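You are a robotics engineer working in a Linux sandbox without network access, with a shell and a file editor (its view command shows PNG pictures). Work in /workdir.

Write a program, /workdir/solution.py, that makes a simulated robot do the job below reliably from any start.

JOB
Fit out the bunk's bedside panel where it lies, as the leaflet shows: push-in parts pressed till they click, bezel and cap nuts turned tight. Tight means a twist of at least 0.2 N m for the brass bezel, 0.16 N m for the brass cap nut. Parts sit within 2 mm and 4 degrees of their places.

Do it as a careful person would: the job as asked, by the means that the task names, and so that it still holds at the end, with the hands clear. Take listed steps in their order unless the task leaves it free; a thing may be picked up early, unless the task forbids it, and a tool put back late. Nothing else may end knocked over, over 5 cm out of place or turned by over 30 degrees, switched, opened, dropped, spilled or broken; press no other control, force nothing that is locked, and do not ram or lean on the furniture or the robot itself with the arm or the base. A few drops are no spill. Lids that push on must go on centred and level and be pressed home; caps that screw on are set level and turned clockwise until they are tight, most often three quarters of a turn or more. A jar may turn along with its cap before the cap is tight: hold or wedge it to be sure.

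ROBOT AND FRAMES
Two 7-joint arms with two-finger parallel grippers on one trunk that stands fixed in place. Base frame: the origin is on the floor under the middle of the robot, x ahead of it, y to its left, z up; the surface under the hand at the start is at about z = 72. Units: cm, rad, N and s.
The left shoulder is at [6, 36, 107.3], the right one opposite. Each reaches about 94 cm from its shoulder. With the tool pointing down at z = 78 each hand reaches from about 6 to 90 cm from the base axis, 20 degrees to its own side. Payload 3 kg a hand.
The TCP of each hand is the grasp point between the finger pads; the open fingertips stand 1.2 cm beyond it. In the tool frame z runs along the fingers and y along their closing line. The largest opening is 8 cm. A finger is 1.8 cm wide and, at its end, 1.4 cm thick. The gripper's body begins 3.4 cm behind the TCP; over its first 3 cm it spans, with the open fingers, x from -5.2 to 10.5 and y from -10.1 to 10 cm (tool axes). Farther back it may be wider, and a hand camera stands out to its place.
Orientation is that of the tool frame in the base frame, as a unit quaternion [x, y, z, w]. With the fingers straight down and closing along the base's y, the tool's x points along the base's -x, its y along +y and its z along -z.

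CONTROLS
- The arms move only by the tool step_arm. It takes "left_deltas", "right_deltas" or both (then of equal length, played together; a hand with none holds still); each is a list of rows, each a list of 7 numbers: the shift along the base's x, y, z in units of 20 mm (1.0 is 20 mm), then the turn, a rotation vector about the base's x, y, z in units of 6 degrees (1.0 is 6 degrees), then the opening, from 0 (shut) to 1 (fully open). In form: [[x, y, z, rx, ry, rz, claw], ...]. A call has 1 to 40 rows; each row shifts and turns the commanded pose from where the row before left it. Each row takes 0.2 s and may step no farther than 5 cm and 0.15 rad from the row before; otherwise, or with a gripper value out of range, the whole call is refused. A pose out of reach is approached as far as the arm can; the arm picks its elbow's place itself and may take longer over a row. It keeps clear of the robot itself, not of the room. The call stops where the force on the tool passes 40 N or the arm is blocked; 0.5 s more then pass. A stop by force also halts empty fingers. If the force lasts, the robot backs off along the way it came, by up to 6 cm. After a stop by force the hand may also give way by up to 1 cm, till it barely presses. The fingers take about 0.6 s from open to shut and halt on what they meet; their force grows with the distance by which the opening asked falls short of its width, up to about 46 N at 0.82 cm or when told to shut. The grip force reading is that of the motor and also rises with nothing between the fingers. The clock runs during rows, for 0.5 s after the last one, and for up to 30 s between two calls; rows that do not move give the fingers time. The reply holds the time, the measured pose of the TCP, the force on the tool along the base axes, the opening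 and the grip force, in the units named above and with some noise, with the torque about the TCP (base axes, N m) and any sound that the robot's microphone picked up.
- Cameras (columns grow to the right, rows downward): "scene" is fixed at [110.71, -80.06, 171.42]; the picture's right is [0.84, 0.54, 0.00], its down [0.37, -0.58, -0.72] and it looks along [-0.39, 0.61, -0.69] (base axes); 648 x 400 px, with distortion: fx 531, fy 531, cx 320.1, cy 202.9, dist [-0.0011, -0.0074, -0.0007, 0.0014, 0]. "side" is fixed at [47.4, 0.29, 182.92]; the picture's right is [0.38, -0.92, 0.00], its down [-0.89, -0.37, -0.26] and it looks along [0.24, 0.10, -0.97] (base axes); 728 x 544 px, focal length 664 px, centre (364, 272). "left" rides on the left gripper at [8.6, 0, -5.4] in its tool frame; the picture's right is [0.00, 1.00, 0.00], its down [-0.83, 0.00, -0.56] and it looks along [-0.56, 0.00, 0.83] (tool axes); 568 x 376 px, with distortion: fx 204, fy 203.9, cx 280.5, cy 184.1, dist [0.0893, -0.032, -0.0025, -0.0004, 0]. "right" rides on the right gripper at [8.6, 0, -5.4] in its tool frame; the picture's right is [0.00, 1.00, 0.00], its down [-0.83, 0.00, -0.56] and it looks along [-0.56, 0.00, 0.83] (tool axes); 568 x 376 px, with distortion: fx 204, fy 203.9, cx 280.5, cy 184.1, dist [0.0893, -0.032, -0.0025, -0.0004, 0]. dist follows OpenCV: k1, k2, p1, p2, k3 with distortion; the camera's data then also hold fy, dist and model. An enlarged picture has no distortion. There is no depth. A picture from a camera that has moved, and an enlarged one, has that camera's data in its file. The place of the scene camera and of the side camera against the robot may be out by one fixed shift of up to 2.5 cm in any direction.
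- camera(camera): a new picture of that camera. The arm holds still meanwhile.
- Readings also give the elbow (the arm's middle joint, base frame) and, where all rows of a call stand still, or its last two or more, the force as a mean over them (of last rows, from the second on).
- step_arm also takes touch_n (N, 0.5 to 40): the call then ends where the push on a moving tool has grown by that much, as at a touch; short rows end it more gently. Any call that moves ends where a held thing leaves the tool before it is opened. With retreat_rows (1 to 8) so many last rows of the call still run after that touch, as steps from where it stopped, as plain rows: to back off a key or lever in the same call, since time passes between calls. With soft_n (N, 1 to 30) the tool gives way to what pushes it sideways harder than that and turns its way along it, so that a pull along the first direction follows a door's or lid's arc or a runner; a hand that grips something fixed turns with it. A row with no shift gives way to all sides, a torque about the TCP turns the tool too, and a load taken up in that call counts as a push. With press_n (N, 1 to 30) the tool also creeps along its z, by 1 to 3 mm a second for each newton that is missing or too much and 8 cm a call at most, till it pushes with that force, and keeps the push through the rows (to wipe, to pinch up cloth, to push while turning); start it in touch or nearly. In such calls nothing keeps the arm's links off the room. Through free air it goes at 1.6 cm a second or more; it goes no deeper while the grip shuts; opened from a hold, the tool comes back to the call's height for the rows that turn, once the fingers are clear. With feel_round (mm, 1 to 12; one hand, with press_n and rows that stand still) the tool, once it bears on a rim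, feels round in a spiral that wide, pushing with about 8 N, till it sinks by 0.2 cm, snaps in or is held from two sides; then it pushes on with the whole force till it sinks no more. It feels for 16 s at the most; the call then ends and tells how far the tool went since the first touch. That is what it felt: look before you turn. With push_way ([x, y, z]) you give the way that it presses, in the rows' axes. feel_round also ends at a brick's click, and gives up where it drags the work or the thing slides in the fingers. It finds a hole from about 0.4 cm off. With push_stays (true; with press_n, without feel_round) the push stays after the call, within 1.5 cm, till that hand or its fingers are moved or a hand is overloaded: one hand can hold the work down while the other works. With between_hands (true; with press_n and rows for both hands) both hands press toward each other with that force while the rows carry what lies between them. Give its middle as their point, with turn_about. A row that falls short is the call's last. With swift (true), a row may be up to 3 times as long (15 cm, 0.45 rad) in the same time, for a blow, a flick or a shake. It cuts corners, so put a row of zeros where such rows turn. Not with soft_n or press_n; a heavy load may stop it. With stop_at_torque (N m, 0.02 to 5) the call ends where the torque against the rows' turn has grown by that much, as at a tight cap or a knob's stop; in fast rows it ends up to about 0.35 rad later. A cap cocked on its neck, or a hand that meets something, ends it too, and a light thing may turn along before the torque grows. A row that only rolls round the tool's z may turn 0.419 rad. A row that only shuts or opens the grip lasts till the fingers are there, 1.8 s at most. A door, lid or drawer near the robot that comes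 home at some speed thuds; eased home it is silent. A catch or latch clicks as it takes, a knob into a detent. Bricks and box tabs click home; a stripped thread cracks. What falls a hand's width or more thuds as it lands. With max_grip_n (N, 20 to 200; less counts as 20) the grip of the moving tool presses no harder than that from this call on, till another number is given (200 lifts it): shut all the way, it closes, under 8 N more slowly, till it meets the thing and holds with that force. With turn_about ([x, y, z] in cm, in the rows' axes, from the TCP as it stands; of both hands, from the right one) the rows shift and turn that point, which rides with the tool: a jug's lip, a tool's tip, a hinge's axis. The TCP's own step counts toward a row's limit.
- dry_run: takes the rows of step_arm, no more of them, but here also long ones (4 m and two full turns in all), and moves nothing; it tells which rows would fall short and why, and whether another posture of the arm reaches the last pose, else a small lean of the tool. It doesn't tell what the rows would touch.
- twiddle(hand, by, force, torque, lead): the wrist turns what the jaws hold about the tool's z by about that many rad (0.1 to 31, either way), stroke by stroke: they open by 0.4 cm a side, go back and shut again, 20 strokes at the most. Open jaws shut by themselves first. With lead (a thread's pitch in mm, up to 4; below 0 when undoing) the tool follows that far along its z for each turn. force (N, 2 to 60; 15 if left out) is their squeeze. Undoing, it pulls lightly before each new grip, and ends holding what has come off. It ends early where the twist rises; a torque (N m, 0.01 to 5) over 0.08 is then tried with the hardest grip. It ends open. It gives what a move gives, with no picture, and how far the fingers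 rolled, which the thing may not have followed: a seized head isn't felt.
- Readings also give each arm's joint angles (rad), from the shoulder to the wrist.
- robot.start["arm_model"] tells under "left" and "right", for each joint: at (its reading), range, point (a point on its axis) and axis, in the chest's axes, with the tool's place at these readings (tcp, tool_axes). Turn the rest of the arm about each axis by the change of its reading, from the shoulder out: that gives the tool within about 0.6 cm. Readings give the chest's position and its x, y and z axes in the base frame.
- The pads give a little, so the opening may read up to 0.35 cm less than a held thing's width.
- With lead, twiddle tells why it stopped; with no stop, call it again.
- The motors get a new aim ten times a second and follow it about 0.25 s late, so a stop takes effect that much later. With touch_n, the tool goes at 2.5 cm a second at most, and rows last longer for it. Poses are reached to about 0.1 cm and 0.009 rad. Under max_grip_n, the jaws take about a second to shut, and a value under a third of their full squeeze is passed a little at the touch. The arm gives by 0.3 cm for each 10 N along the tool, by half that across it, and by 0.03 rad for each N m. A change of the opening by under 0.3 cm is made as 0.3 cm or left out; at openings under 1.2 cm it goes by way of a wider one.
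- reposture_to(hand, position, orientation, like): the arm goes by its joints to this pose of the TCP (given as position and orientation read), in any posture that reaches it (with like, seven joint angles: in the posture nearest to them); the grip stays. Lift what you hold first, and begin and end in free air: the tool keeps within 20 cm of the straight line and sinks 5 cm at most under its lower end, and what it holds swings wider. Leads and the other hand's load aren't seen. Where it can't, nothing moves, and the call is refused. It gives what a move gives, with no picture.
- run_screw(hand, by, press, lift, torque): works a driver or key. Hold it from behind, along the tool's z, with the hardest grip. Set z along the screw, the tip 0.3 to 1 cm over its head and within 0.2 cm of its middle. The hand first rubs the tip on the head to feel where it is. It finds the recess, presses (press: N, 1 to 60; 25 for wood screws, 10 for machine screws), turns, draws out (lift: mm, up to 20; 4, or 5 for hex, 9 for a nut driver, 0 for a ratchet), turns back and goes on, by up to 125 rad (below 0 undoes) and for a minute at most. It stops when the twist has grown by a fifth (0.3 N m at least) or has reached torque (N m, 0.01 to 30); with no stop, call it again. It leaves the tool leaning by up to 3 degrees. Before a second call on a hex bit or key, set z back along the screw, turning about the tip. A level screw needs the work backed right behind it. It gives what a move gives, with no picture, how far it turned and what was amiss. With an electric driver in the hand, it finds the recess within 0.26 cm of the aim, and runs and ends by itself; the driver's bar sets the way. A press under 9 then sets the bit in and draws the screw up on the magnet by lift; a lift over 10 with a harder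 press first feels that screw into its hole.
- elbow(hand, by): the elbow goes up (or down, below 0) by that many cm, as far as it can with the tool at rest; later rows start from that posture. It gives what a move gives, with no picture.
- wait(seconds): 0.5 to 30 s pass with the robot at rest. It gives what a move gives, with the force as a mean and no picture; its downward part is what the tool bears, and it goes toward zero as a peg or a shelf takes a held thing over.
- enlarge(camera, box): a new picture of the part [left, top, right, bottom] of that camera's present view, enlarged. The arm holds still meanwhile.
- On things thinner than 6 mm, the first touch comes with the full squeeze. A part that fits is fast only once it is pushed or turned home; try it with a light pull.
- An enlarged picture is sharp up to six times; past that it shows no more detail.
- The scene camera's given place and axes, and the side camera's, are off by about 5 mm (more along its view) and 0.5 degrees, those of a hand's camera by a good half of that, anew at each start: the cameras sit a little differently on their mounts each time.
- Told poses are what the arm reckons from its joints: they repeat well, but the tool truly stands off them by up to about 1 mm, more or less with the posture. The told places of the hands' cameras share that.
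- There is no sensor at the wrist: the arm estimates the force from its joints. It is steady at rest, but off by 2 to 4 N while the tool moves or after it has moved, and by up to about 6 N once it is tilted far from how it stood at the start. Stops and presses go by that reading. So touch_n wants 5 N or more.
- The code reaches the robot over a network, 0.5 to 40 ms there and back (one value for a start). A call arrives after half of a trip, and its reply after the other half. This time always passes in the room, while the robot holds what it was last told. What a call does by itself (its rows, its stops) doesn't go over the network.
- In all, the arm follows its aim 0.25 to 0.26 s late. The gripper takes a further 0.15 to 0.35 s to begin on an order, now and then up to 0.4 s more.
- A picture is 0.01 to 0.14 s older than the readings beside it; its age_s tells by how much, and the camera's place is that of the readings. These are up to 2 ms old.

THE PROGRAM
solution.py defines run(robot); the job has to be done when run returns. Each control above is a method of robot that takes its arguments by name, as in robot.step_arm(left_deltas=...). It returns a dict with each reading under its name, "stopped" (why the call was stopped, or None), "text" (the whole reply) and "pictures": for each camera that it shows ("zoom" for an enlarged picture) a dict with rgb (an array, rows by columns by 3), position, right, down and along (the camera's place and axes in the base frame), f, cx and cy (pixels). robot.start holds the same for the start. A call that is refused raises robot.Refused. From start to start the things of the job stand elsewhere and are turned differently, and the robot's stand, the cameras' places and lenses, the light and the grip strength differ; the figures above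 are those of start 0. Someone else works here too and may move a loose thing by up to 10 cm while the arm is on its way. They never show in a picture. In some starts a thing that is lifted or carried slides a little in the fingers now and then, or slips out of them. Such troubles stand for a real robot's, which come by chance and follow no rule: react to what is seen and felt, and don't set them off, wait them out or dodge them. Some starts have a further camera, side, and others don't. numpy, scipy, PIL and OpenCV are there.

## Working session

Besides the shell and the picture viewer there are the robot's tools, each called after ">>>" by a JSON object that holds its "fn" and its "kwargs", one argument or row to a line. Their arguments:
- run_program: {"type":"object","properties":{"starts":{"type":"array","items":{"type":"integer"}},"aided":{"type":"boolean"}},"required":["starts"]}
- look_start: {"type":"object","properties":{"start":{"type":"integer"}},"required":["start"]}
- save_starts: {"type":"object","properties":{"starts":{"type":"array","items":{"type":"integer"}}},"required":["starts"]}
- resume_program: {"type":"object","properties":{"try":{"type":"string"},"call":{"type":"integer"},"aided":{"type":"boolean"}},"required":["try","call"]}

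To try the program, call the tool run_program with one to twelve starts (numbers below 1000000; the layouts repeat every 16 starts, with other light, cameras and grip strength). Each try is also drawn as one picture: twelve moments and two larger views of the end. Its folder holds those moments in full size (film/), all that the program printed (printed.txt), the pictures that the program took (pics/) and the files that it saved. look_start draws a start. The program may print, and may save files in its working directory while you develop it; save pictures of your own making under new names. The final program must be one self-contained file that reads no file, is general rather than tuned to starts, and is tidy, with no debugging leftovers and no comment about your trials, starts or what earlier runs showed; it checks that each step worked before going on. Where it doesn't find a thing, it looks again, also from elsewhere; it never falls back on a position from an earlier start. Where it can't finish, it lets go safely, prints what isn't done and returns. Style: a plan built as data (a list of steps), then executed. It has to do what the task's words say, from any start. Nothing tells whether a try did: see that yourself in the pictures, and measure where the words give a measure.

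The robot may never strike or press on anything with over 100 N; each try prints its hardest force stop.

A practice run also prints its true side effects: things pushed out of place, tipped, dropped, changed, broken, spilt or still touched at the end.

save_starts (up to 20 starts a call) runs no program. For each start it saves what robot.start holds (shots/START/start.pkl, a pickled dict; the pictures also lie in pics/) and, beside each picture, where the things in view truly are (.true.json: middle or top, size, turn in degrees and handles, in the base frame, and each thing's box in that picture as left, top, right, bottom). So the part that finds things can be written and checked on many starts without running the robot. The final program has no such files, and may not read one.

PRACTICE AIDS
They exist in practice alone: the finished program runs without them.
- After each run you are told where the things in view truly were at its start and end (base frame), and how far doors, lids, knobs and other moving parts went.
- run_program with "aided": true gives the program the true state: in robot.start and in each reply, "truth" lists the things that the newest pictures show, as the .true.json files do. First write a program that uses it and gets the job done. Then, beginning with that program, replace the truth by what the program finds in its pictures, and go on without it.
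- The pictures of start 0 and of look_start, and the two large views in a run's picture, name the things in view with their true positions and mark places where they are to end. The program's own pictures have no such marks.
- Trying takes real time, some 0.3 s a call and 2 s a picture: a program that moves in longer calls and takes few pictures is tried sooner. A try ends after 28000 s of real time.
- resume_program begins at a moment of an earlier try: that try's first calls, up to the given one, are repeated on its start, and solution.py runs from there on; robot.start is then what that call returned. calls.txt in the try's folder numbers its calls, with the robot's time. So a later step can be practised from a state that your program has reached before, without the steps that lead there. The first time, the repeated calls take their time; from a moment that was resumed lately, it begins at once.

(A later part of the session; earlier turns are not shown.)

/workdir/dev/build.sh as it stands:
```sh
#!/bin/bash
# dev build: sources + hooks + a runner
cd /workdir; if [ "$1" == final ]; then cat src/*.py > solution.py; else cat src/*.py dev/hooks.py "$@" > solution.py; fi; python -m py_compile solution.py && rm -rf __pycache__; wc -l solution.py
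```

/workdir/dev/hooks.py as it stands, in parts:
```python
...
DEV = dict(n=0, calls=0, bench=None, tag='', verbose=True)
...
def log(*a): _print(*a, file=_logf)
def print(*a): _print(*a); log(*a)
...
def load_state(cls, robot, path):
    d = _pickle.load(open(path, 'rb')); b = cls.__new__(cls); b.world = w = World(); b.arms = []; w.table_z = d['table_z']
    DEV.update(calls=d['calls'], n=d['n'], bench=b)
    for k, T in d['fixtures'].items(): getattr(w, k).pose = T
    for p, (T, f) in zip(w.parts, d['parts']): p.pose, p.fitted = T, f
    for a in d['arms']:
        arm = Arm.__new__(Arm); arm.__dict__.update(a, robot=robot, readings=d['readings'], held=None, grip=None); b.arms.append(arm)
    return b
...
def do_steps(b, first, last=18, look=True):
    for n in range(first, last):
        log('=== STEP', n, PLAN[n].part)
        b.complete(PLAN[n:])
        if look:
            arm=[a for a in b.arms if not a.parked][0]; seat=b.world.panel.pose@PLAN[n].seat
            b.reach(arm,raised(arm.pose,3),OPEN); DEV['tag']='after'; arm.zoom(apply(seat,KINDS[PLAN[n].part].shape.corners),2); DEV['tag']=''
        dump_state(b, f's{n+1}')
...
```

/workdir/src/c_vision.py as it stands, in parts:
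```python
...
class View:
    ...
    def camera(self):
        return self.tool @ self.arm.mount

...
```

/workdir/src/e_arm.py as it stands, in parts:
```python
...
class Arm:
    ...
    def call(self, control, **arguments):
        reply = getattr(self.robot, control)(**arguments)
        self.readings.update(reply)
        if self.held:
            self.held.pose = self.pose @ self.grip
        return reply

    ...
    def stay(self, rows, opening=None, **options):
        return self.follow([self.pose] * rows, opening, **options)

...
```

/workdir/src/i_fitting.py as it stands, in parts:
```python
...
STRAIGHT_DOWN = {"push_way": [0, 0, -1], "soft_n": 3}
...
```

```bash
cd /workdir; grep -n "STEP\|MOVE\|TROUBLE\|FITTED\|RECOVER\|entered\|let go\|heard\|twid" runs/013_start0/log.txt | sed "s/ M\[[^]]*\]//; s/'push_way': \[0, 0, -1\]//; s/  */ /g" | cut -c1-260
```

```text
1:=== STEP 2 rocker insert
2:MOVE rocker insert r g[1.64 0. 2.52] w2.44 | [87.58 -9.22 74.48] y-173.9 t-26.2 r-0.0 -> put [ 62.96 -10.43 77.62] y-91.8 t-26.2 r-0.2 cost 21.0 ROUGH
24: let go at [ -8.97 -14.37 0.8 ] tilt90.0
27:MOVE rocker insert r g[0.9 0. 1.8] w2.40 | [63. -9.65 76.88] y90.0 t30.0 r0.0 -> put [ 63.41 -10.26 76.98] y-60.0 t-60.0 r0.0 cost 12.9
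50: let go at [ -8.97 -15.96 -0. ] tilt0.0
53:MOVE rocker insert l g[ 0. -0.45 3.3 ] w1.60 | [62.6 -9.66 78.48] y30.0 t0.0 r0.0 -> SEAT [77.01 0.54 77.23] y-0.0 t-0.0 r0.0 cost 6.3
83: entered [ 5.64 -6.02 -1.06] tilt0.4 room -0.034134427486370106
85: #175 278s l step6 {'press_n': 30, , 'soft_n': 3} -> [77.19 0.47 77.26] y0.1 t1.3 r-0.5 w1.50 F[-1.2 2. 28.7] heard: snap
87: let go at [ 5.48 -6.01 -1.2 ] tilt0.4
90:FITTED True
94:=== STEP 3 charging insert
95:MOVE charging insert r g[0.9 0. 3.3] w2.00 | [ 57.99 -30.08 73.97] y-45.4 t-30.0 r-0.1 -> put [ 63.41 -10.26 78.48] y120.0 t60.0 r-0.0 cost 15.3
121: let go at [ -9. -16.06 0. ] tilt0.0
124:MOVE charging insert r g[0. 0. 3.3] w2.00 | [62.96 -9.54 78.48] y120.0 t0.0 r-0.0 -> SEAT [77.46 -2.27 77.23] y90.0 t0.0 r0.0 cost 5.8
154: entered [ 5.5 -8.65 -1.06] tilt0.2 room -0.0005691217075195765
156: #214 342s r step6 {'press_n': 30, , 'soft_n': 3} -> [77.44 -2.17 77.31] y90.0 t1.0 r-1.3 w1.90 F[-0.7 0.9 27.9] heard: snap
158: let go at [ 5.47 -8.67 -1.19] tilt1.0
161:FITTED True
165:=== STEP 4 dimmer insert
166:MOVE dimmer insert r g[0.9 0. 2.3] w2.36 | [ 87.05 -22.8 74.12] y33.2 t15.1 r-0.1 -> put [63.14 -9.78 77.26] y120.0 t15.0 r-0.0 cost 17.5
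173:TROUBLE in sight : the dimmer insert is not where it was
174:RECOVER
181:MOVE dimmer insert r g[ 0.81 -0.02 2.59] w2.43 | [ 88.51 -17.28 74.04] y30.9 t22.5 r-0.0 -> put [ 57.98 -32.12 74.01] y92.5 t22.5 r-0.1 cost 19.1 ROUGH
197: let go at [-13.9 -36.07 -1.97] tilt90.0
200:MOVE dimmer insert r g[ 0.9 -0. 2.3] w2.36 | [ 58.06 -31.85 74.1 ] y90.0 t30.0 r0.0 -> put [ 63.41 -10.26 77.48] y-60.0 t-60.0 r0.0 cost 11.7
219: let go at [ -8.93 -16.03 0. ] tilt0.0
222:MOVE dimmer insert r g[0. 0. 3.3] w2.36 | [63.03 -9.51 78.48] y120.0 t0.0 r-0.0 -> SEAT [77.46 -5.38 77.23] y90.0 t0.0 r0.0 cost 5.5
247: entered [ 5.43 -11.81 -1.06] tilt0.1 room -0.024059295264029862
248: #276 445s r step9 {'press_n': 20, , 'soft_n': 3} -> [77.44 -5.28 77.28] y89.8 t-0.0 r0.6 w2.25 F[-2.2 0.1 19.1] heard: snap
250: let go at [ 5.45 -11.83 -1.19] tilt0.2
253:FITTED True
257:=== STEP 5 lamp module
258:MOVE lamp module l g[-0.6 0. 3.1] w4.00 | [89.72 36.63 75.1 ] y-0.0 t15.0 r0.0 -> SEAT [76.66 17.54 77.88] y-60.0 t15.0 r0.0 cost 12.1
284: entered [ 5.05 10.45 0.21] tilt0.2 room -0.2846591693707182
286: #300 481s l step6 {'press_n': 30, , 'soft_n': 3} -> [76.63 17.47 77.93] y-59.8 t16.8 r1.0 w3.85 F[-6.4 0.9 29.6] heard: snap
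288: let go at [ 4.94 10.53 -0.24] tilt1.6
291:FITTED True
295:=== STEP 6 switch cover
296:MOVE switch cover r g[0. 0. 1.7] w5.20 | [ 65.41 -34.63 73.66] y91.8 t0.4 r0.1 -> SEAT [77.46 -2.48 76.88] y90.0 t0.0 r0.0 cost 6.2
323: entered [ 5.45 -8.77 0.08] tilt0.1 room 0.33425899721043495
324: #324 513s r step9 {'press_n': 20, , 'soft_n': 3} -> [77.42 -2.3 76.75] y90.0 t0.1 r0.1 w5.12 F[-1.1 3. 18.8] heard: snap
326: let go at [ 5.42 -8.78 -0.06] tilt0.3
329:FITTED True
333:=== STEP 7 opal lens
334:MOVE opal lens l g[0. 0. 1.55] w4.60 | [58.64 42.64 73.57] y75.0 t-0.0 r0.0 -> SEAT [76.96 17.02 78.33] y-45.0 t-0.0 r0.0 cost 6.9
360: entered [ 5.01 10.52 1.73] tilt0.2 room 0.4079397959578813
365: let go at [ 5.02 10.51 1.49] tilt0.4
375:FITTED False
379:=== STEP 8 dimmer knob
380:MOVE dimmer knob r g[0. 0. 1.7] w2.20 | [ 56.78 -36.3 73.72] y-75.0 t-0.0 r-0.0 -> SEAT [77.46 -5.38 78.58] y-15.0 t-0.0 r0.0 cost 6.1
405: entered [ 5.53 -11.88 1.81] tilt0.4 room 0.4398323684653548
407: #379 596s r step6 {'press_n': 30, , 'soft_n': 3} -> [77.42 -5.35 78.5 ] y-15.1 t1.3 r0.5 w2.05 F[-3.6 1.2 30.1] heard: snap
409: let go at [ 5.57 -11.91 1.62] tilt0.7
412:FITTED True
416:=== STEP 9 brass bezel
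417:MOVE brass bezel l g[0. 0. 1.8] w5.80 | [58.54 33.87 73.82] y60.4 t-0.1 r0.0 -> SEAT [76.96 17.02 77.28] y-45.0 t-0.0 r0.0 cost 6.0
442: entered [ 5. 10.45 0.76] tilt0.1 room 0.5759502403476319
444: #402 631s l twid0 {'hand': 'left', 'by': 31, 'force': 20, 'torque': 0.30000000000000004, 'lead': 2.0} -> [76.96 16.95 77.81] y-86.1 t0.2 r0.3 w5.60 F[-2.9 1.5 2.3] heard: pop|fingers rolled: 0.716|strokes: 1|stopped: it has come off its thread and is stil
445: #403 694s l twid0 {'hand': 'left', 'by': 31, 'force': 20, 'torque': 0.30000000000000004, 'lead': 2.0} -> [76.89 16.99 77.51] y173.3 t0.6 r0.3 w7.10 F[-2.3 1.4 2.8] heard: snap|fingers rolled: 17.453|strokes: 7
446: #404 720s l twid0 {'hand': 'left', 'by': 31, 'force': 20, 'torque': 0.30000000000000004, 'lead': 2.0} -> [76.94 17.04 77.41] y-65.4 t0.1 r-0.2 w7.10 F[-0.7 -0.9 2.6] fingers rolled: 1.937|strokes: 3|stopped: the twist at the wrist rose to the torque asked
447: let go at [ 4.93 10.55 0.34] tilt0.4
450:FITTED True
454:=== STEP 10 left ledge bracket
455:MOVE left ledge bracket l g[0. 0. 4.5] w6.50 | [75.9 43.48 78.42] y-90.0 t0.0 r0.0 -> SEAT [65.21 21.52 79.69] y-90.0 t-0.0 r-0.0 cost 4.7
482: entered [-6.76 14.97 0.08] tilt1.2 room 3.2418176401088714
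483: #427 749s l step9 {'press_n': 20, , 'soft_n': 3} -> [65.19 21.48 79.67] y-90.2 t0.4 r0.2 w6.45 F[-4.7 -0.4 19.2] heard: snap
485: let go at [-6.75 14.95 -0.07] tilt0.8
488:FITTED True
492:=== STEP 11 right ledge bracket
493:MOVE right ledge bracket l g[0. 0. 4.5] w6.50 | [75.9 33.48 78.42] y-90.0 t0.0 r0.0 -> SEAT [65.21 1.52 79.68] y-90.0 t-0.0 r-0.0 cost 4.7
518: entered [-6.8 -5.06 0.11] tilt0.5 room 3.114457381434883
519: #449 776s l step9 {'press_n': 20, , 'soft_n': 3} -> [65.19 1.53 79.6 ] y-90.1 t-0.3 r-0.5 w6.45 F[-5.4 1.9 20.7] heard: snap
521: let go at [-6.8 -5. -0.02] tilt0.4
524:FITTED True
528:=== STEP 12 ledge board
529:MOVE book bar l g[3. 0. 1.6] w1.80 | [57.15 10.07 73.6 ] y-99.3 t0.0 r0.1 -> put [67.47 47.12 73.65] y-120.0 t-0.0 r-0.0 cost 11.6
548: let go at [-5.93 38.04 -3.15] tilt0.0
551:MOVE ledge board l g[-2.5 0. 3.5] w1.00 | [83.4 40.98 75.92] y-90.0 t0.0 r0.0 -> SEAT [63.21 14.02 78.68] y-90.0 t-0.0 r-0.0 cost 5.1
579: entered [-8.78 5.02 -0.12] tilt0.2 room 2.232992670701955
584: let go at [-8.78 5.03 -0.13] tilt0.4
594:FITTED False
598:=== STEP 13 book bar
599:MOVE book bar l g[ 3. -0. 1.6] w1.80 | [67.53 47.16 73.65] y-120.0 t-0.0 r-0.0 -> SEAT [67.21 14.52 81.78] y-90.0 t-0.0 r-0.0 cost 5.3
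623: entered [-4.81 4.99 4.98] tilt0.1 room 3.829625579191409
626: let go at [-4.81 4.94 4.94] tilt0.1
629:FITTED True
633:=== STEP 14 brass cap nut
634:MOVE brass cap nut l g[ 0. -0. 1.7] w2.50 | [55.35 -9.93 73.75] y-0.0 t-0.0 r-0.0 -> SEAT [67.21 21.52 82.89] y-30.0 t-0.0 r0.0 cost 5.2
659: entered [-4.72 14.97 6.62] tilt0.3 room 0.35597122163664496
661: #543 974s l twid0 {'hand': 'left', 'by': 31, 'force': 20, 'torque': 0.24, 'lead': 1.0} -> [67.14 21.44 83.17] y168.3 t-0.2 r-0.7 w3.80 F[-3.1 -0.9 0.5] fingers rolled: 18.5|strokes: 7
662: #544 1038s l twid0 {'hand': 'left', 'by': 31, 'force': 20, 'torque': 0.24, 'lead': 1.0} -> [67.16 21.49 82.83] y167.8 t-0.1 r-0.8 w3.77 F[-2.2 2.1 1.6] fingers rolled: 15.708|strokes: 6
663: #545 1069s l twid0 {'hand': 'left', 'by': 31, 'force': 20, 'torque': 0.24, 'lead': 1.0} -> [67.2 21.6 82.75] y-32.6 t-0.8 r0.7 w2.42 F[-0.6 2.9 2. ] stopped: the force on the tool passed its limit at 40 N (the readings are from after the stop); the comman
664: let go at [-4.77 15.13 5.9 ] tilt0.9
667:FITTED None
671:=== STEP 15 brass cap nut
672:MOVE brass cap nut r g[-0.6 0. 1.7] w2.50 | [ 84.96 -29.84 73.73] y0.0 t-0.1 r0.0 -> SEAT [66.63 1.36 82.88] y15.0 t0.0 r0.0 cost 7.0
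697: entered [-4.71 -4.92 6.66] tilt0.3 room 0.4677878124412814
699: #567 1161s r twid0 {'hand': 'right', 'by': 31, 'force': 20, 'torque': 0.24, 'lead': 1.0} -> [67.23 1.62 83.36] y-85.1 t-0.4 r0.4 w3.77 F[-0.4 0.9 -2. ] fingers rolled: 17.453|strokes: 7
700: #568 1224s r twid0 {'hand': 'right', 'by': 31, 'force': 20, 'torque': 0.24, 'lead': 1.0} -> [67.21 1.55 83.1 ] y-85.5 t-0.1 r0.5 w3.77 F[-0.3 2.4 -1.3] fingers rolled: 15.708|strokes: 6
701: #569 1262s r twid0 {'hand': 'right', 'by': 31, 'force': 20, 'torque': 0.24, 'lead': 1.0} -> [67.23 1.6 82.96] y32.3 t0.4 r0.1 w3.70 F[0.7 3.3 0.4] fingers rolled: 4.922|strokes: 4|stopped: the twist at the wrist rose to the torque asked for
702: let go at [-4.35 -4.66 6.01] tilt0.3
705:FITTED True
709:=== STEP 16 peg
710:MOVE peg r g[0.8 0. 3.3] w6.60 | [ 76.54 -27.87 73.79] y54.7 t0.0 r-2.9 -> put [62.93 -9.46 76.94] y60.0 t0.0 r-2.8 cost 21.6
728: let go at [-11.75 -14.34 0.8 ] tilt87.1
731:MOVE peg r g[0.7 0. 4. ] w1.23 | [63.64 -9.8 76.87] y150.0 t42.2 r-0.0 -> block [ 79.42 -24.84 76.43] y134.3 t-45.0 r0.0 cost 13.9
756: entered [ 8.04 -31.88 -2.78] tilt0.1 room 0.9706365416962314
758: let go at [ 8.04 -31.89 -2.79] tilt0.1
761:MOVE peg r g[ 0. -0. 6.3] w2.20 | [ 79.91 -25.35 78.73] y14.3 t-0.0 r-0.0 -> SEAT [65.76 -3.48 80.08] y45.0 t0.0 r0.0 cost 6.2
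787: entered [-6.2 -9.92 -0.8 ] tilt0.2 room 1.0460550338288215
791: #628 1354s r step6 {'press_n': 3, , 'soft_n': 3} -> [65.79 -3.29 79.99] y45.4 t-0.0 r-0.1 w2.00 F[2.7 5.8 2.2] heard: snap
792: let go at [-6.11 -9.8 -1.46] tilt0.6
795:FITTED True
799:=== STEP 17 peg
800:MOVE peg r g[0.8 0. 3.3] w6.60 | [ 75.48 -33.03 73.8 ] y119.3 t0.0 r-2.9 -> put [ 65.96 -22.44 73.78] y-0.0 t-0.0 r-2.8 cost 20.8
819: let go at [ -5.98 -25.7 -2.35] tilt87.1
822:MOVE peg r g[0.7 0. 6.3] w2.20 | [ 65.98 -25.44 73.83] y90.0 t27.2 r0.0 -> block [ 79.57 -24.74 78.73] y119.3 t-60.0 r0.0 cost 13.9
848: entered [ 8. -31.83 -2.76] tilt0.2 room 2.2188008837322
850: let go at [ 7.98 -31.83 -2.85] tilt0.0
853:MOVE peg r g[-0. 0. 6.3] w2.20 | [ 79.91 -25.35 78.73] y44.3 t-0.0 r-0.0 -> SEAT [65.76 -8.48 80.08] y-45.0 t-0.0 r0.0 cost 6.2
880: entered [ -6.2 -15.24 -1. ] tilt2.3 room 2.8467041021184656
882: #688 1450s r step6 {'press_n': 30, , 'soft_n': 3} -> [65.73 -8.65 79.95] y-45.3 t0.5 r2.3 w2.00 F[-1.3 1.8 27.9] heard: snap
884: let go at [ -6.11 -15.04 -1.44] tilt2.5
887:FITTED True
```

View /workdir/runs/013_start0/film.png

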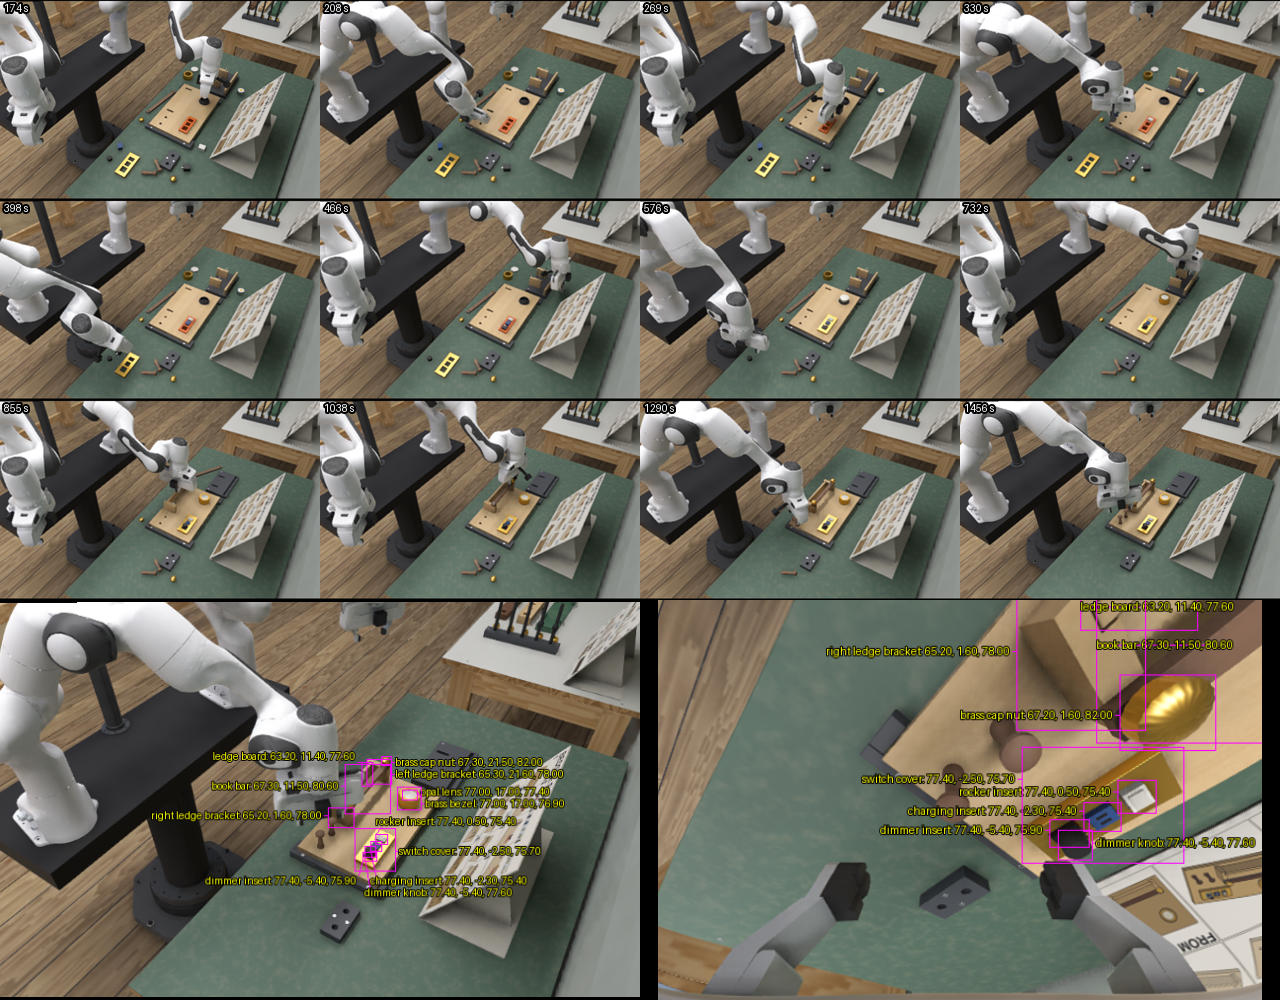

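```bash
cd /workdir; L() { sed -n "$1p" runs/013_start0/log.txt | sed "s/'push_way': \[0, 0, -1\]//; s/  */ /g; s/'hand': '[a-z]*', //" | cut -c1-560; echo; }; L 356,374; L 438,449; L 655,666;  L 693,702; L 781,792; L 874,884
```

```text
 fit ['opal lens'] views[104] shift[ 0.02 0.04 -0.01] turn[ 0.06 0.2 -0. ] q0.85 len848 
 fit ['panel', 'mounting frame'] views[104] shift[ 0.01 0.05 -0. ] turn[ 0. 0. -0.15] q0.64 len2249 
 #345 543s l step2 -> [76.96 17. 79.4 ] y-45.3 t0.5 r0.3 w4.45 F[-2.4 1. 2.4] M[-0.19 -0.18 0.16] 
 #346 544s l step4 {'touch_n': 8} -> [76.94 17. 78.43] y-45.3 t0.4 r0.0 w4.45 F[-1.5 -1.1 5.9] M[ 0.16 -0.12 -0.05] 
 entered [ 5.01 10.52 1.73] tilt0.2 room 0.4079397959578813
 #347 547s l step9 {'press_n': 20, , 'soft_n': 3} -> [76.96 16.98 78.3 ] y-45.3 t0.7 r0.1 w4.45 F[-4.7 0.5 19.9] M[ 0.17 -0.11 -0.05] 
 #348 548s l step6 {'press_n': 30, , 'soft_n': 3} -> [76.97 16.98 78.3 ] y-45.3 t1.1 r0.1 w4.45 F[-3.5 -0.3 29.7] M[ 0.08 -0.11 -0.05] 
 #349 550s l step7 -> [76.97 16.99 78.17] y-45.3 t1.1 r0.1 w4.45 F[-5.5 0.1 33.8] M[ 0.06 -0.14 0.05] 
 #350 552s l step6 {'press_n': 3, , 'soft_n': 3} -> [76.95 17. 78.19] y-45.3 t0.4 r-0.2 w4.45 F[-2.2 -0.5 3.9] M[-0.03 -0.26 0.06] 
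 let go at [ 5.02 10.51 1.49] tilt0.4
 #351 553s l step3 -> [76.95 17. 78.18] y-45.3 t0.4 r-0.2 w5.55 F[-2.6 0.1 3.2] M[-0.03 -0.24 0.07] 
 #352 554s l step2 -> [76.88 16.99 80.45] y-45.3 t0.6 r-0.1 w5.55 F[-1.7 -0.1 -0.1] M[ 0.09 -0.13 0.03] 
 #353 557s l step11 -> [77. 16.93 80.75] y-119.7 t0.1 r0.4 w0.00 F[-2. 0.1 0.7] M[-0.16 -0.23 -0.13] 
 #354 558s l step5 {'touch_n': 8} -> [77.01 17.09 79.34] y-120.2 t-0.1 r-0.1 w0.00 F[-1.6 1.3 3.3] M[-0.15 -0.14 -0.08] 
 #355 561s l step9 {'press_n': 20, , 'soft_n': 3} -> [77.02 17.08 79.32] y-120.1 t-0.0 r0.2 w0.00 F[-2.8 0.9 19.8] M[-0.17 -0.13 -0.11] 
 #356 562s l step6 {'press_n': 30, , 'soft_n': 3} -> [77.02 17.08 79.32] y-120.1 t-0.2 r0.3 w0.00 F[-5.3 2.9 30.4] M[-0.14 -0.04 -0.13] 
 #357 564s l step7 -> [77.02 17.08 79.32] y-120.1 t-0.2 r0.4 w0.00 F[-8.9 4.4 37.8] M[-0.14 0.02 -0.13] 
 #358 566s l step6 {'press_n': 3, , 'soft_n': 3} -> [76.75 17.22 79.32] y-120.1 t0.1 r-0.3 w0.00 F[-0.6 1.3 2.5] M[-0.04 -0.24 -0.22] 
 #359 567s l step2 -> [76.97 17. 81.55] y-120.2 t-0.1 r-0.1 w0.00 F[-1.5 1.1 1.3] M[ 0. -0.12 -0.07] 

 fit ['brass bezel'] views[114] shift[-0. -0.03 0. ] turn[ 0.01 0.1 -0. ] q0.85 len1680 
 fit ['panel', 'mounting frame'] views[114] shift[-0.02 -0.01 -0. ] turn[ 0. 0. -0.02] q0.73 len1555 
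 #399 623s l step2 -> [77. 16.98 80.05] y-45.1 t0.2 r0.4 w5.60 F[-1.7 -0.3 1.3] M[ 0.01 -0.13 -0.1 ] 
 #400 625s l step8 {'touch_n': 8} -> [77.01 16.95 77.83] y-44.7 t0.2 r0.2 w5.60 F[-2.5 1.3 2.8] M[-0.27 -0.21 0.02] stopped in row 8 (left hand): TOUCH; 
 entered [ 5. 10.45 0.76] tilt0.1 room 0.5759502403476319
 #401 627s l step5 {'press_n': 5, , 'soft_n': 3} -> [77.01 16.95 77.83] y-44.7 t0.2 r0.2 w5.60 F[-2.1 1.3 3.2] M[-0.27 -0.23 0.01] 
 #402 631s l twid0 {'by': 31, 'force': 20, 'torque': 0.30000000000000004, 'lead': 2.0} -> [76.96 16.95 77.81] y-86.1 t0.2 r0.3 w5.60 F[-2.9 1.5 2.3] M[-0.15 -0.26 -0.03] heard: pop|fingers rolled: 0.716|strokes: 1|stopped: it has come off its thread and is still held
 #403 694s l twid0 {'by': 31, 'force': 20, 'torque': 0.30000000000000004, 'lead': 2.0} -> [76.89 16.99 77.51] y173.3 t0.6 r0.3 w7.10 F[-2.3 1.4 2.8] M[-0.26 -0.19 -0.14] heard: snap|fingers rolled: 17.453|strokes: 7
 #404 720s l twid0 {'by': 31, 'force': 20, 'torque': 0.30000000000000004, 'lead': 2.0} -> [76.94 17.04 77.41] y-65.4 t0.1 r-0.2 w7.10 F[-0.7 -0.9 2.6] M[ 0.19 -0.09 -0.13] fingers rolled: 1.937|strokes: 3|stopped: the twist at the wrist rose to the torque asked for
 let go at [ 4.93 10.55 0.34] tilt0.4
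 #405 721s l step3 -> [76.94 17.04 77.41] y-65.4 t0.1 r-0.2 w6.80 F[-0.8 -1.2 2.7] M[ 0.2 -0.11 -0.12] 
 #406 722s l step2 -> [76.97 17.03 80.96] y-65.4 t0.1 r-0.2 w6.80 F[-2.6 1.6 -0.1] M[-0.11 -0.25 -0.1 ] 

 fit ['brass cap nut'] views[142] shift[ 0. 0.03 -0.01] turn[ 0. -0.25 0. ] q0.75 len511 
 fit ['panel', 'mounting frame'] views[142] shift[-0. 0.01 -0. ] turn[ 0. 0. -0.09] q0.68 len2150 
 #540 906s l step2 -> [67.2 21.45 84.19] y-29.9 t0.0 r-0.1 w2.40 F[-1.8 1.1 1. ] M[-0.14 -0.01 0.02] 
 #541 908s l step5 {'touch_n': 8} -> [67.25 21.46 83.47] y-30.4 t-0.4 r0.1 w2.40 F[-2.2 -0.8 1.5] M[ 0.06 -0.17 0.06] stopped in row 4 (left hand): TOUCH; 
 entered [-4.72 14.97 6.62] tilt0.3 room 0.35597122163664496
 #542 909s l step5 {'press_n': 5, , 'soft_n': 3} -> [67.25 21.46 83.47] y-30.4 t-0.4 r0.1 w2.40 F[-2.6 -0.7 4.4] M[ 0.07 -0.15 0.07] 
 #543 974s l twid0 {'by': 31, 'force': 20, 'torque': 0.24, 'lead': 1.0} -> [67.14 21.44 83.17] y168.3 t-0.2 r-0.7 w3.80 F[-3.1 -0.9 0.5] M[ 0.02 -0.29 -0.16] fingers rolled: 18.5|strokes: 7
 #544 1038s l twid0 {'by': 31, 'force': 20, 'torque': 0.24, 'lead': 1.0} -> [67.16 21.49 82.83] y167.8 t-0.1 r-0.8 w3.77 F[-2.2 2.1 1.6] M[-0.48 -0.27 -0.02] fingers rolled: 15.708|strokes: 6
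 #545 1069s l twid0 {'by': 31, 'force': 20, 'torque': 0.24, 'lead': 1.0} -> [67.2 21.6 82.75] y-32.6 t-0.8 r0.7 w2.42 F[-0.6 2.9 2. ] M[-0.5 0.01 -0.07] stopped: the force on the tool passed its limit at 40 N (the readings are from after the stop); the commanded pose is now the measured one|fingers rolled: 3.211|strokes: 3
 let go at [-4.77 15.13 5.9 ] tilt0.9
 #546 1071s l step3 -> [67.2 21.6 82.75] y-32.6 t-0.8 r0.7 w3.42 F[-1.3 2.1 1.9] M[-0.47 -0.02 -0.05] 
 #547 1072s l step2 -> [67.15 21.63 85.35] y-32.6 t-0.8 r0.7 w3.42 F[-1.3 0.2 -1.3] M[-0.08 -0.03 0. ] 

 fit ['brass cap nut'] views[147] shift[ 0. 0.01 -0.01] turn[-0.04 0.33 -0.01] q0.74 len460 
 fit ['panel', 'mounting frame'] views[147] shift[ 0.02 0.01 -0. ] turn[ 0. 0. -0.05] q0.69 len2130 
 #564 1094s r step2 -> [66.88 1.56 84.29] y14.5 t0.5 r-0.1 w2.33 F[ 0.9 1.1 -0.2] M[ 0.03 -0.09 0.02] 
 #565 1096s r step5 {'touch_n': 8} -> [66.81 1.48 83.61] y14.5 t0.5 r-0.1 w2.33 F[-0.6 2.3 0.7] M[-0.11 -0.25 0.02] stopped in row 4 (right hand): TOUCH; 
 entered [-4.71 -4.92 6.66] tilt0.3 room 0.4677878124412814
 #566 1097s r step5 {'press_n': 5, , 'soft_n': 3} -> [66.83 1.48 83.61] y15.1 t0.1 r0.1 w2.33 F[-1. 1.1 4.7] M[-0.26 -0.11 0.02] 
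 #567 1161s r twid0 {'by': 31, 'force': 20, 'torque': 0.24, 'lead': 1.0} -> [67.23 1.62 83.36] y-85.1 t-0.4 r0.4 w3.77 F[-0.4 0.9 -2. ] M[ 0.05 -0.06 0.1 ] fingers rolled: 17.453|strokes: 7
 #568 1224s r twid0 {'by': 31, 'force': 20, 'torque': 0.24, 'lead': 1.0} -> [67.21 1.55 83.1 ] y-85.5 t-0.1 r0.5 w3.77 F[-0.3 2.4 -1.3] M[-0.1 -0.12 0.07] fingers rolled: 15.708|strokes: 6
 #569 1262s r twid0 {'by': 31, 'force': 20, 'torque': 0.24, 'lead': 1.0} -> [67.23 1.6 82.96] y32.3 t0.4 r0.1 w3.70 F[0.7 3.3 0.4] M[-0.22 -0.01 0.05] fingers rolled: 4.922|strokes: 4|stopped: the twist at the wrist rose to the torque asked for
 let go at [-4.35 -4.66 6.01] tilt0.3

 #622 v159 r zoom2.6 
 fit ['peg'] views[159] shift[0.01 0.02 0. ] turn[ 0.1 -0.02 -0. ] q0.71 len889 
 fit ['peg'] views[159] shift[0.01 0.02 0. ] turn[ 0.1 -0.09 -0. ] q0.71 len894 
 fit ['panel', 'mounting frame'] views[159] shift[-0.02 -0.03 -0. ] turn[-0. 0. 0.07] q0.74 len2436 
 #623 1345s r step2 -> [65.79 -3.43 81.79] y44.8 t0.2 r0.4 w2.02 F[ 1. 2.5 -1. ] M[-0.23 -0.03 0.1 ] 
 #624 1347s r step6 {'touch_n': 8} -> [65.78 -3.44 80.65] y45.3 t-0.4 r0.6 w2.00 F[ 2.8 2.9 -4.4] M[-0.25 0.27 0.1 ] stopped in row 5 (right hand): TOUCH; 
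 entered [-6.2 -9.92 -0.8 ] tilt0.2 room 1.0460550338288215
 #625 1349s r step9 {'press_n': 20, , 'soft_n': 3} -> [65.98 -3.21 80.41] y45.3 t0.4 r-0.4 w2.00 F[ 1.6 2.7 18.2] M[-0.31 -0.04 0.1 ] 
 #626 1351s r step6 {'press_n': 30, , 'soft_n': 3} -> [66.09 -3.09 80.34] y45.4 t0.7 r-0.4 w2.00 F[-2.3 2.3 29. ] M[-0.25 0.02 0.15] 
 #627 1352s r step7 -> [66.11 -3.06 80.31] y45.4 t1.0 r-0.4 w2.00 F[-3.5 1.5 36.1] M[-0.24 0.02 0.13] 
 #628 1354s r step6 {'press_n': 3, , 'soft_n': 3} -> [65.79 -3.29 79.99] y45.4 t-0.0 r-0.1 w2.00 F[2.7 5.8 2.2] M[-0.39 0.01 0.11] heard: snap
 let go at [-6.11 -9.8 -1.46] tilt0.6

 fit ['peg'] views[171] shift[ 0.04 0. -0.03] turn[ 0.04 -0.33 0. ] q0.76 len928 
 fit ['panel', 'mounting frame'] views[171] shift[ 0.01 -0. 0. ] turn[-0. 0. -0.01] q0.70 len1423 
 #683 1433s r step2 -> [65.83 -8.39 81.73] y-45.3 t-0.4 r0.1 w2.00 F[-1.9 2.4 0.3] M[-0.19 -0.29 0.15] 
 #684 1434s r step6 {'touch_n': 8} -> [65.83 -8.41 81.1 ] y-45.3 t-0.4 r-0.0 w2.00 F[ 2.5 1.7 -0.4] M[-0.16 0.09 0.16] stopped in row 4 (right hand): TOUCH; 
 #685 1436s r step8 {'press_n': 8, , 'soft_n': 3} -> [65.84 -8.4 80.83] y-45.3 t-0.3 r0.0 w2.00 F[-0.2 1.4 7.9] M[-0.32 0.16 0.1 ] 
 #686 1446s r step4 {'press_n': 10, 'feel_round': 3, } -> [65.54 -8.81 80.4 ] y-45.4 t0.7 r2.2 w2.00 F[1.5 1.9 0. ] M[-0.07 -0.06 0.04] the right tool went since the first touch: [-0.3, -0.39, -0.4]|stopped in row 4 (right hand): it sank and bears again, or is held from two sides; the commanded pose is now the measured one
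 entered [ -6.2 -15.24 -1. ] tilt2.3 room 2.8467041021184656
 #687 1448s r step9 {'press_n': 20, , 'soft_n': 3} -> [65.64 -8.73 80.36] y-45.4 t0.9 r2.4 w2.00 F[-1.7 1.3 19.3] M[-0.22 -0.2 0.08] 
 #688 1450s r step6 {'press_n': 30, , 'soft_n': 3} -> [65.73 -8.65 79.95] y-45.3 t0.5 r2.3 w2.00 F[-1.3 1.8 27.9] M[-0.18 0.05 0.1 ] heard: snap
 #689 1452s r step6 {'press_n': 3, , 'soft_n': 3} -> [65.65 -8.7 79.96] y-45.2 t0.0 r2.6 w2.00 F[2.3 1.9 2.5] M[-0.04 0.09 0.12] 
 let go at [ -6.11 -15.04 -1.44] tilt2.5
```

```bash
cd /workdir; ls runs/013_start0 | grep -v "^v[0-9]"; ls runs/013_start0/film; grep -n "twid" runs/011_start0/log.txt | cut -c1-500; grep -h "after" runs/013_start0/log.txt | grep zoom; ls runs/*/*.png | grep -i leaf | head; ls /tmp/*.png
```

```text
calls.txt
film
film.png
log.txt
pics
printed.txt
s10.state
s11.state
s12.state
s13.state
s14.state
s15.state
s16.state
s17.state
s18.state
s3.state
s4.state
s5.state
s6.state
s7.state
s8.state
s9.state
solution.py
00_174s.png
01_208s.png
02_269s.png
03_330s.png
04_398s.png
05_466s.png
06_576s.png
07_732s.png
08_855s.png
09_1038s.png
10_1290s.png
11_1456s.png
165:   #462 719s l twid0 {'hand': 'left', 'by': 12, 'force': 20, 'torque': 0.26, 'lead': 2.0} -> [76.94 16.89 78.11] y167.4 t-0.2 r0.1 w7.10 F[-0.7 -1.2  1.3] M[0.16 0.06 0.04] stops so far: 2, the hardest at 40 N|fingers rolled: 12.008|strokes: 5
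167:   #463 777s l twid0 {'hand': 'left', 'by': 12, 'force': 20, 'torque': 0.26, 'lead': 2.0} -> [76.95 16.88 77.99] y-11.3 t0.9 r-0.3 w7.10 F[-1.2  1.  -0.2] M[-0.2  -0.14 -0.13] stops so far: 2, the hardest at 40 N|fingers rolled: 9.32|strokes: 6|stopped: the twist at the wrist rose to the torque asked for
   #180 v068 l zoom3.8 after
   #219 v076 r zoom3.7 after
   #281 v090 r zoom3.8 after
   #305 v095 l zoom2.8 after
   #329 v100 r zoom1.8 after
   #361 v105 l zoom2.9 after
   #384 v110 r zoom3.8 after
   #408 v115 l zoom2.4 after
   #432 v120 l zoom3.5 after
   #454 v125 l zoom3.5 after
   #504 v133 l zoom1.5 after
   #525 v138 l zoom1.3 after
   #549 v143 l zoom3.7 after
   #573 v148 r zoom3.6 after
   #632 v160 r zoom3.2 after
   #693 v172 r zoom3.3 after
runs/001_start0/leaf0.png
runs/001_start0/leaf1.png
runs/001_start0/leaf2.png
runs/001_start0/leaf3.png
runs/001_start0/leaf4.png
runs/001_start0/leaf5.png
runs/001_start0/leaf_all.png
runs/004_start0/leaflet0.png
runs/004_start0/leaflet1.png
runs/004_start0/leaflet2.png
/tmp/a.png
/tmp/b.png
/tmp/m1.png
/tmp/m2.png
/tmp/scenes0.png
/tmp/scenes1.png
/tmp/scenes2.png
/tmp/scenes3.png
/tmp/sides0.png
/tmp/sides1.png
/tmp/sides2.png
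/tmp/sides3.png
```

View /workdir/runs/001_start0/leaf_all.png

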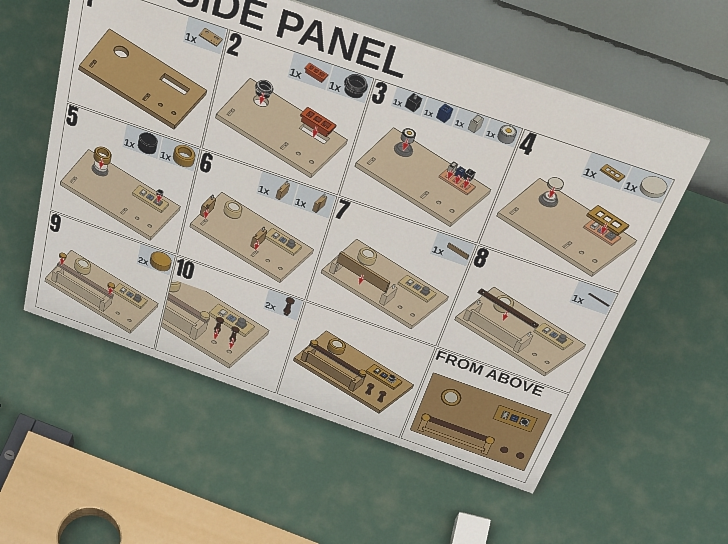

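```bash
cd /workdir; python -c "
from PIL import Image
import glob
for f in sorted(glob.glob('runs/00[14]_start0/leaf*.png')): print(f, Image.open(f).size)"; sed -n 398,406p runs/013_start0/calls.txt | cut -c1-300; python - <<'E'
import json
for c in ('scene','side'):
    T=json.load(open(f'/workdir/shots/0/pics/000_{c}.true.json'))
    print(T.keys())
    for t in T['things']:
        if 'lens' in t['name'] or 'board' in t['name'] or 'bezel' in t['name']: print(t)
E
```

```text
runs/001_start0/leaf0.png (728, 544)
runs/001_start0/leaf1.png (728, 544)
runs/001_start0/leaf2.png (728, 544)
runs/001_start0/leaf3.png (728, 544)
runs/001_start0/leaf4.png (728, 544)
runs/001_start0/leaf5.png (728, 544)
runs/001_start0/leaf_all.png (728, 544)
runs/004_start0/leaflet0.png (568, 377)
runs/004_start0/leaflet1.png (568, 377)
runs/004_start0/leaflet2.png (568, 377)
runs/004_start0/leaflet3.png (568, 377)
runs/004_start0/leaflet_all.png (568, 377)
398 621.8 s enlarge
399 623.2 s step_arm
400 625.3 s step_arm
401 626.8 s step_arm
402 630.8 s twiddle
403 694.4 s twiddle
404 719.6 s twiddle
405 720.7 s step_arm
406 721.6 s step_arm
dict_keys(['time_s', 'things'])
{'name': 'opal lens', 'centre': [58.6, 42.6, 72.6], 'size': [4.6, 4.6, 1.3], 'yaw': -104.0, 'tilt': 0, 'foot_top_z': [72.0, 73.3], 'box': [387, 133, 401, 145]}
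{'name': 'ledge board', 'centre': [83.4, 38.5, 74.9], 'size': [19.3, 1.0, 5.0], 'yaw': -90.0, 'tilt': 0, 'foot_top_z': [72.4, 77.4], 'box': [451, 143, 483, 191]}
{'name': 'brass bezel', 'centre': [58.5, 33.9, 73.5], 'size': [5.8, 5.8, 3.0], 'yaw': -46.0, 'tilt': 0, 'foot_top_z': [72.0, 74.9], 'box': [370, 142, 391, 161]}
dict_keys(['time_s', 'things'])
{'name': 'opal lens', 'centre': [58.6, 42.6, 72.6], 'size': [4.6, 4.6, 1.3], 'yaw': -104.0, 'tilt': 0, 'foot_top_z': [72.0, 73.3], 'box': [144, 268, 173, 295]}
{'name': 'ledge board', 'centre': [83.4, 38.5, 74.9], 'size': [19.3, 1.0, 5.0], 'yaw': -90.0, 'tilt': 0, 'foot_top_z': [72.4, 77.4], 'box': [185, 131, 292, 184]}
{'name': 'brass bezel', 'centre': [58.5, 33.9, 73.5], 'size': [5.8, 5.8, 3.0], 'yaw': -46.0, 'tilt': 0, 'foot_top_z': [72.0, 74.9], 'box': [184, 282, 223, 319]}
```

```bash
cd /workdir; cat >> dev/hooks.py <<'E'
def truth(b, *names):
    r = b.arms[0].robot.camera(camera='scene'); DEV['calls'] += 1
    log('   TRUE', '; '.join(f"{t['name']} {t['centre']} yaw{t['yaw']} tilt{t['tilt']} z{t['foot_top_z']}" for t in r.get('truth', []) if any(n in t['name'] for n in names)))
    return r
E
cat > dev/r_x2.py <<'E'
def run(robot):
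    b = load_state(Assembly, robot, '/workdir/runs/013_start0/s9.state')
    def screw(arm, step):
        r=truth(b,'can','lamp','lens','bezel'); log(r['truth'] if isinstance(r['truth'],dict) else r['truth'][0])
        arm.stay(5, press_n=5, **STRAIGHT_DOWN)
        for by in (31,1.5,1.5,3,3,3,3,3,3,3,3):
            reply = arm.call("twiddle", hand=arm.name, by=by, force=20, torque=1.5 * step.torque, lead=step.pitch)
            truth(b,'can','lamp','lens','bezel')
            if "rose to the torque" in reply["text"]: return True
    b.screw=screw
    do_steps(b,9,10)
E
dev/build.sh dev/r_x2.py; grep STATE runs/013_start0/log.txt | tr '\n' ';'
```

```text
1938 solution.py
STATE s3 after call 180;STATE s4 after call 219;STATE s5 after call 281;STATE s6 after call 305;STATE s7 after call 329;STATE s8 after call 361;STATE s9 after call 384;STATE s10 after call 408;STATE s11 after call 432;STATE s12 after call 454;STATE s13 after call 504;STATE s14 after call 525;STATE s15 after call 549;STATE s16 after call 573;STATE s17 after call 632;STATE s18 after call 693;
```

>>> {"fn": "resume_program", "kwargs": {
  "try": "013_start0",
  "call": 384,
  "aided": true
}}

```text
start 0: the program ran to its end; ended at 717 s after 26 calls; force stops 0; side effects: none; picture: runs/014_start0/film.png
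truly, at the start (base frame, cm): opal lens middle [58.6, 42.6, 72.6], turned -104.0 degrees; ledge board middle [83.4, 38.5, 74.9], turned -90.0 degrees; book bar middle [56.7, 7.1, 72.5], turned 81.0 degrees; light can middle [67.7, 53.1, 73.9], turned -85.0 degrees; lamp module middle [90.2, 36.6, 73.4], turned 118.0 degrees; brass bezel middle [58.5, 33.9, 73.5], turned -46.0 degrees; mounting frame middle [63.4, -19.8, 73.7], turned 95.0 degrees; rocker insert middle [88.7, -9.1, 72.8], turned 8.0 degrees; charging insert middle [56.7, -28.8, 73.0], turned 135.0 degrees; dimmer insert middle [87.4, -22.7, 73.2], turned 33.0 degrees; switch cover middle [65.4, -34.6, 72.6], turned -88.0 degrees; dimmer knob middle [56.8, -36.3, 72.8], turned 116.0 degrees; left ledge bracket middle [75.9, 43.5, 76.7], turned -90.0 degrees; brass cap nut middle [85.6, -29.9, 72.9], turned 103.0 degrees; right ledge bracket middle [75.9, 33.5, 76.7], turned -90.0 degrees; brass cap nut middle [55.3, -9.9, 72.9], turned 173.0 degrees
truly, at the end (base frame, cm): opal lens middle [76.8, 17.0, 77.4], turned 124.0 degrees; ledge board middle [83.4, 38.5, 74.9], turned -90.0 degrees; book bar middle [56.7, 7.1, 72.5], turned 81.0 degrees; light can middle [76.9, 17.0, 74.6], turned 171.0 degrees; lamp module middle [76.9, 17.0, 76.1], turned 47.0 degrees; brass bezel middle [76.9, 17.0, 76.9], turned -157.0 degrees; mounting frame middle [77.4, -2.4, 74.2], turned -90.0 degrees; rocker insert middle [77.4, 0.6, 75.4], turned -90.0 degrees; charging insert middle [77.4, -2.2, 75.4], turned -90.0 degrees; dimmer insert middle [77.4, -5.3, 75.9], turned -90.0 degrees; switch cover middle [77.4, -2.4, 75.7], turned -90.0 degrees; dimmer knob middle [77.4, -5.3, 77.6], turned 178.0 degrees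; left ledge bracket middle [75.9, 43.5, 76.7], turned -90.0 degrees; brass cap nut middle [85.6, -29.9, 72.9], turned 103.0 degrees; right ledge bracket middle [75.9, 33.5, 76.7], turned -90.0 degrees; brass cap nut middle [55.3, -9.9, 72.9], turned 173.0 degrees
```

```bash
cd /workdir; tail -n +26 runs/014_start0/log.txt | sed "s/'push_way': \[0, 0, -1\]//; s/  */ /g; s/'hand': '[a-z]*', //" | cut -c1-560
```

```text
 #400 626s l step8 {'touch_n': 8} -> [76.98 16.98 77.75] y-44.9 t0.4 r0.0 w5.62 F[-2.5 0.7 2.4] M[ 0.01 -0.16 0.06] heard: pop|stopped in row 8 (left hand): TOUCH; 
 entered [ 5.04 10.48 0.77] tilt0.1 room 0.48879483605916507
 TRUE opal lens [76.9, 17.1, 77.4] yaw135.0 tilt0 z[76.8, 78.1]; light can [76.9, 17.1, 74.6] yaw-178.0 tilt0 z[72.7, 76.5]; lamp module [76.9, 17.1, 76.1] yaw59.0 tilt0 z[74.7, 77.5]; brass bezel [76.9, 17.1, 77.4] yaw-151.0 tilt0 z[75.9, 78.8]
{'name': 'opal lens', 'centre': [76.9, 17.1, 77.4], 'size': [4.6, 4.6, 1.3], 'yaw': 135.0, 'tilt': 0, 'foot_top_z': [76.8, 78.1]}
 #402 628s l step5 {'press_n': 5, , 'soft_n': 3} -> [76.98 16.98 77.74] y-45.0 t0.4 r0.0 w5.62 F[-2.8 0.9 5. ] M[ 0. -0.18 0.05] 
 #403 693s l twid0 {'by': 31, 'force': 20, 'torque': 0.30000000000000004, 'lead': 2.0} -> [76.83 17.03 77.37] y164.4 t-0.2 r-0.0 w7.10 F[-3. 0.9 2.3] M[-0.04 -0.2 -0.11] heard: snap|fingers rolled: 18.326|strokes: 7
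 TRUE opal lens [76.8, 17.1, 77.4] yaw124.0 tilt0 z[76.8, 78.1]; light can [76.8, 17.1, 74.6] yaw171.0 tilt0 z[72.7, 76.5]; lamp module [76.8, 17.1, 76.1] yaw47.0 tilt0 z[74.7, 77.5]; brass bezel [76.8, 17.1, 76.9] yaw-121.0 tilt0 z[75.4, 78.4]
 #405 714s l twid0 {'by': 1.5, 'force': 20, 'torque': 0.30000000000000004, 'lead': 2.0} -> [76.83 17.02 77.33] y-170.5 t-0.1 r0.0 w7.12 F[-1.8 0.5 2. ] M[-0.06 -0.23 0.1 ] fingers rolled: 0.367|strokes: 2|stopped: the twist at the wrist rose to the torque asked for
 TRUE opal lens [76.8, 17.0, 77.4] yaw124.0 tilt0 z[76.8, 78.1]; light can [76.9, 17.0, 74.6] yaw171.0 tilt0 z[72.7, 76.5]; lamp module [76.9, 17.0, 76.1] yaw47.0 tilt0 z[74.7, 77.5]; brass bezel [76.9, 17.0, 76.9] yaw-157.0 tilt0 z[75.4, 78.4]
 let go at [ 4.88 10.47 0.35] tilt0.5
 #407 715s l step3 -> [76.83 17.02 77.32] y-170.5 t-0.1 r0.0 w6.83 F[-1.9 0.4 2.2] M[-0.05 -0.24 0.09] 
 #408 716s l step2 -> [76.86 17.04 80.94] y-170.5 t-0.1 r0.0 w6.83 F[-1.2 1.7 0.8] M[-0.32 -0.14 -0.11] 
FITTED True
 #409 717s l step2 -> [76.84 17.04 83.94] y-170.5 t-0.1 r0.0 w8.00 F[-2.6 1.8 1.4] M[-0.21 -0.3 -0.13] 
 #410 v115 l zoom2.6 after
STATE s10 after call 410
```

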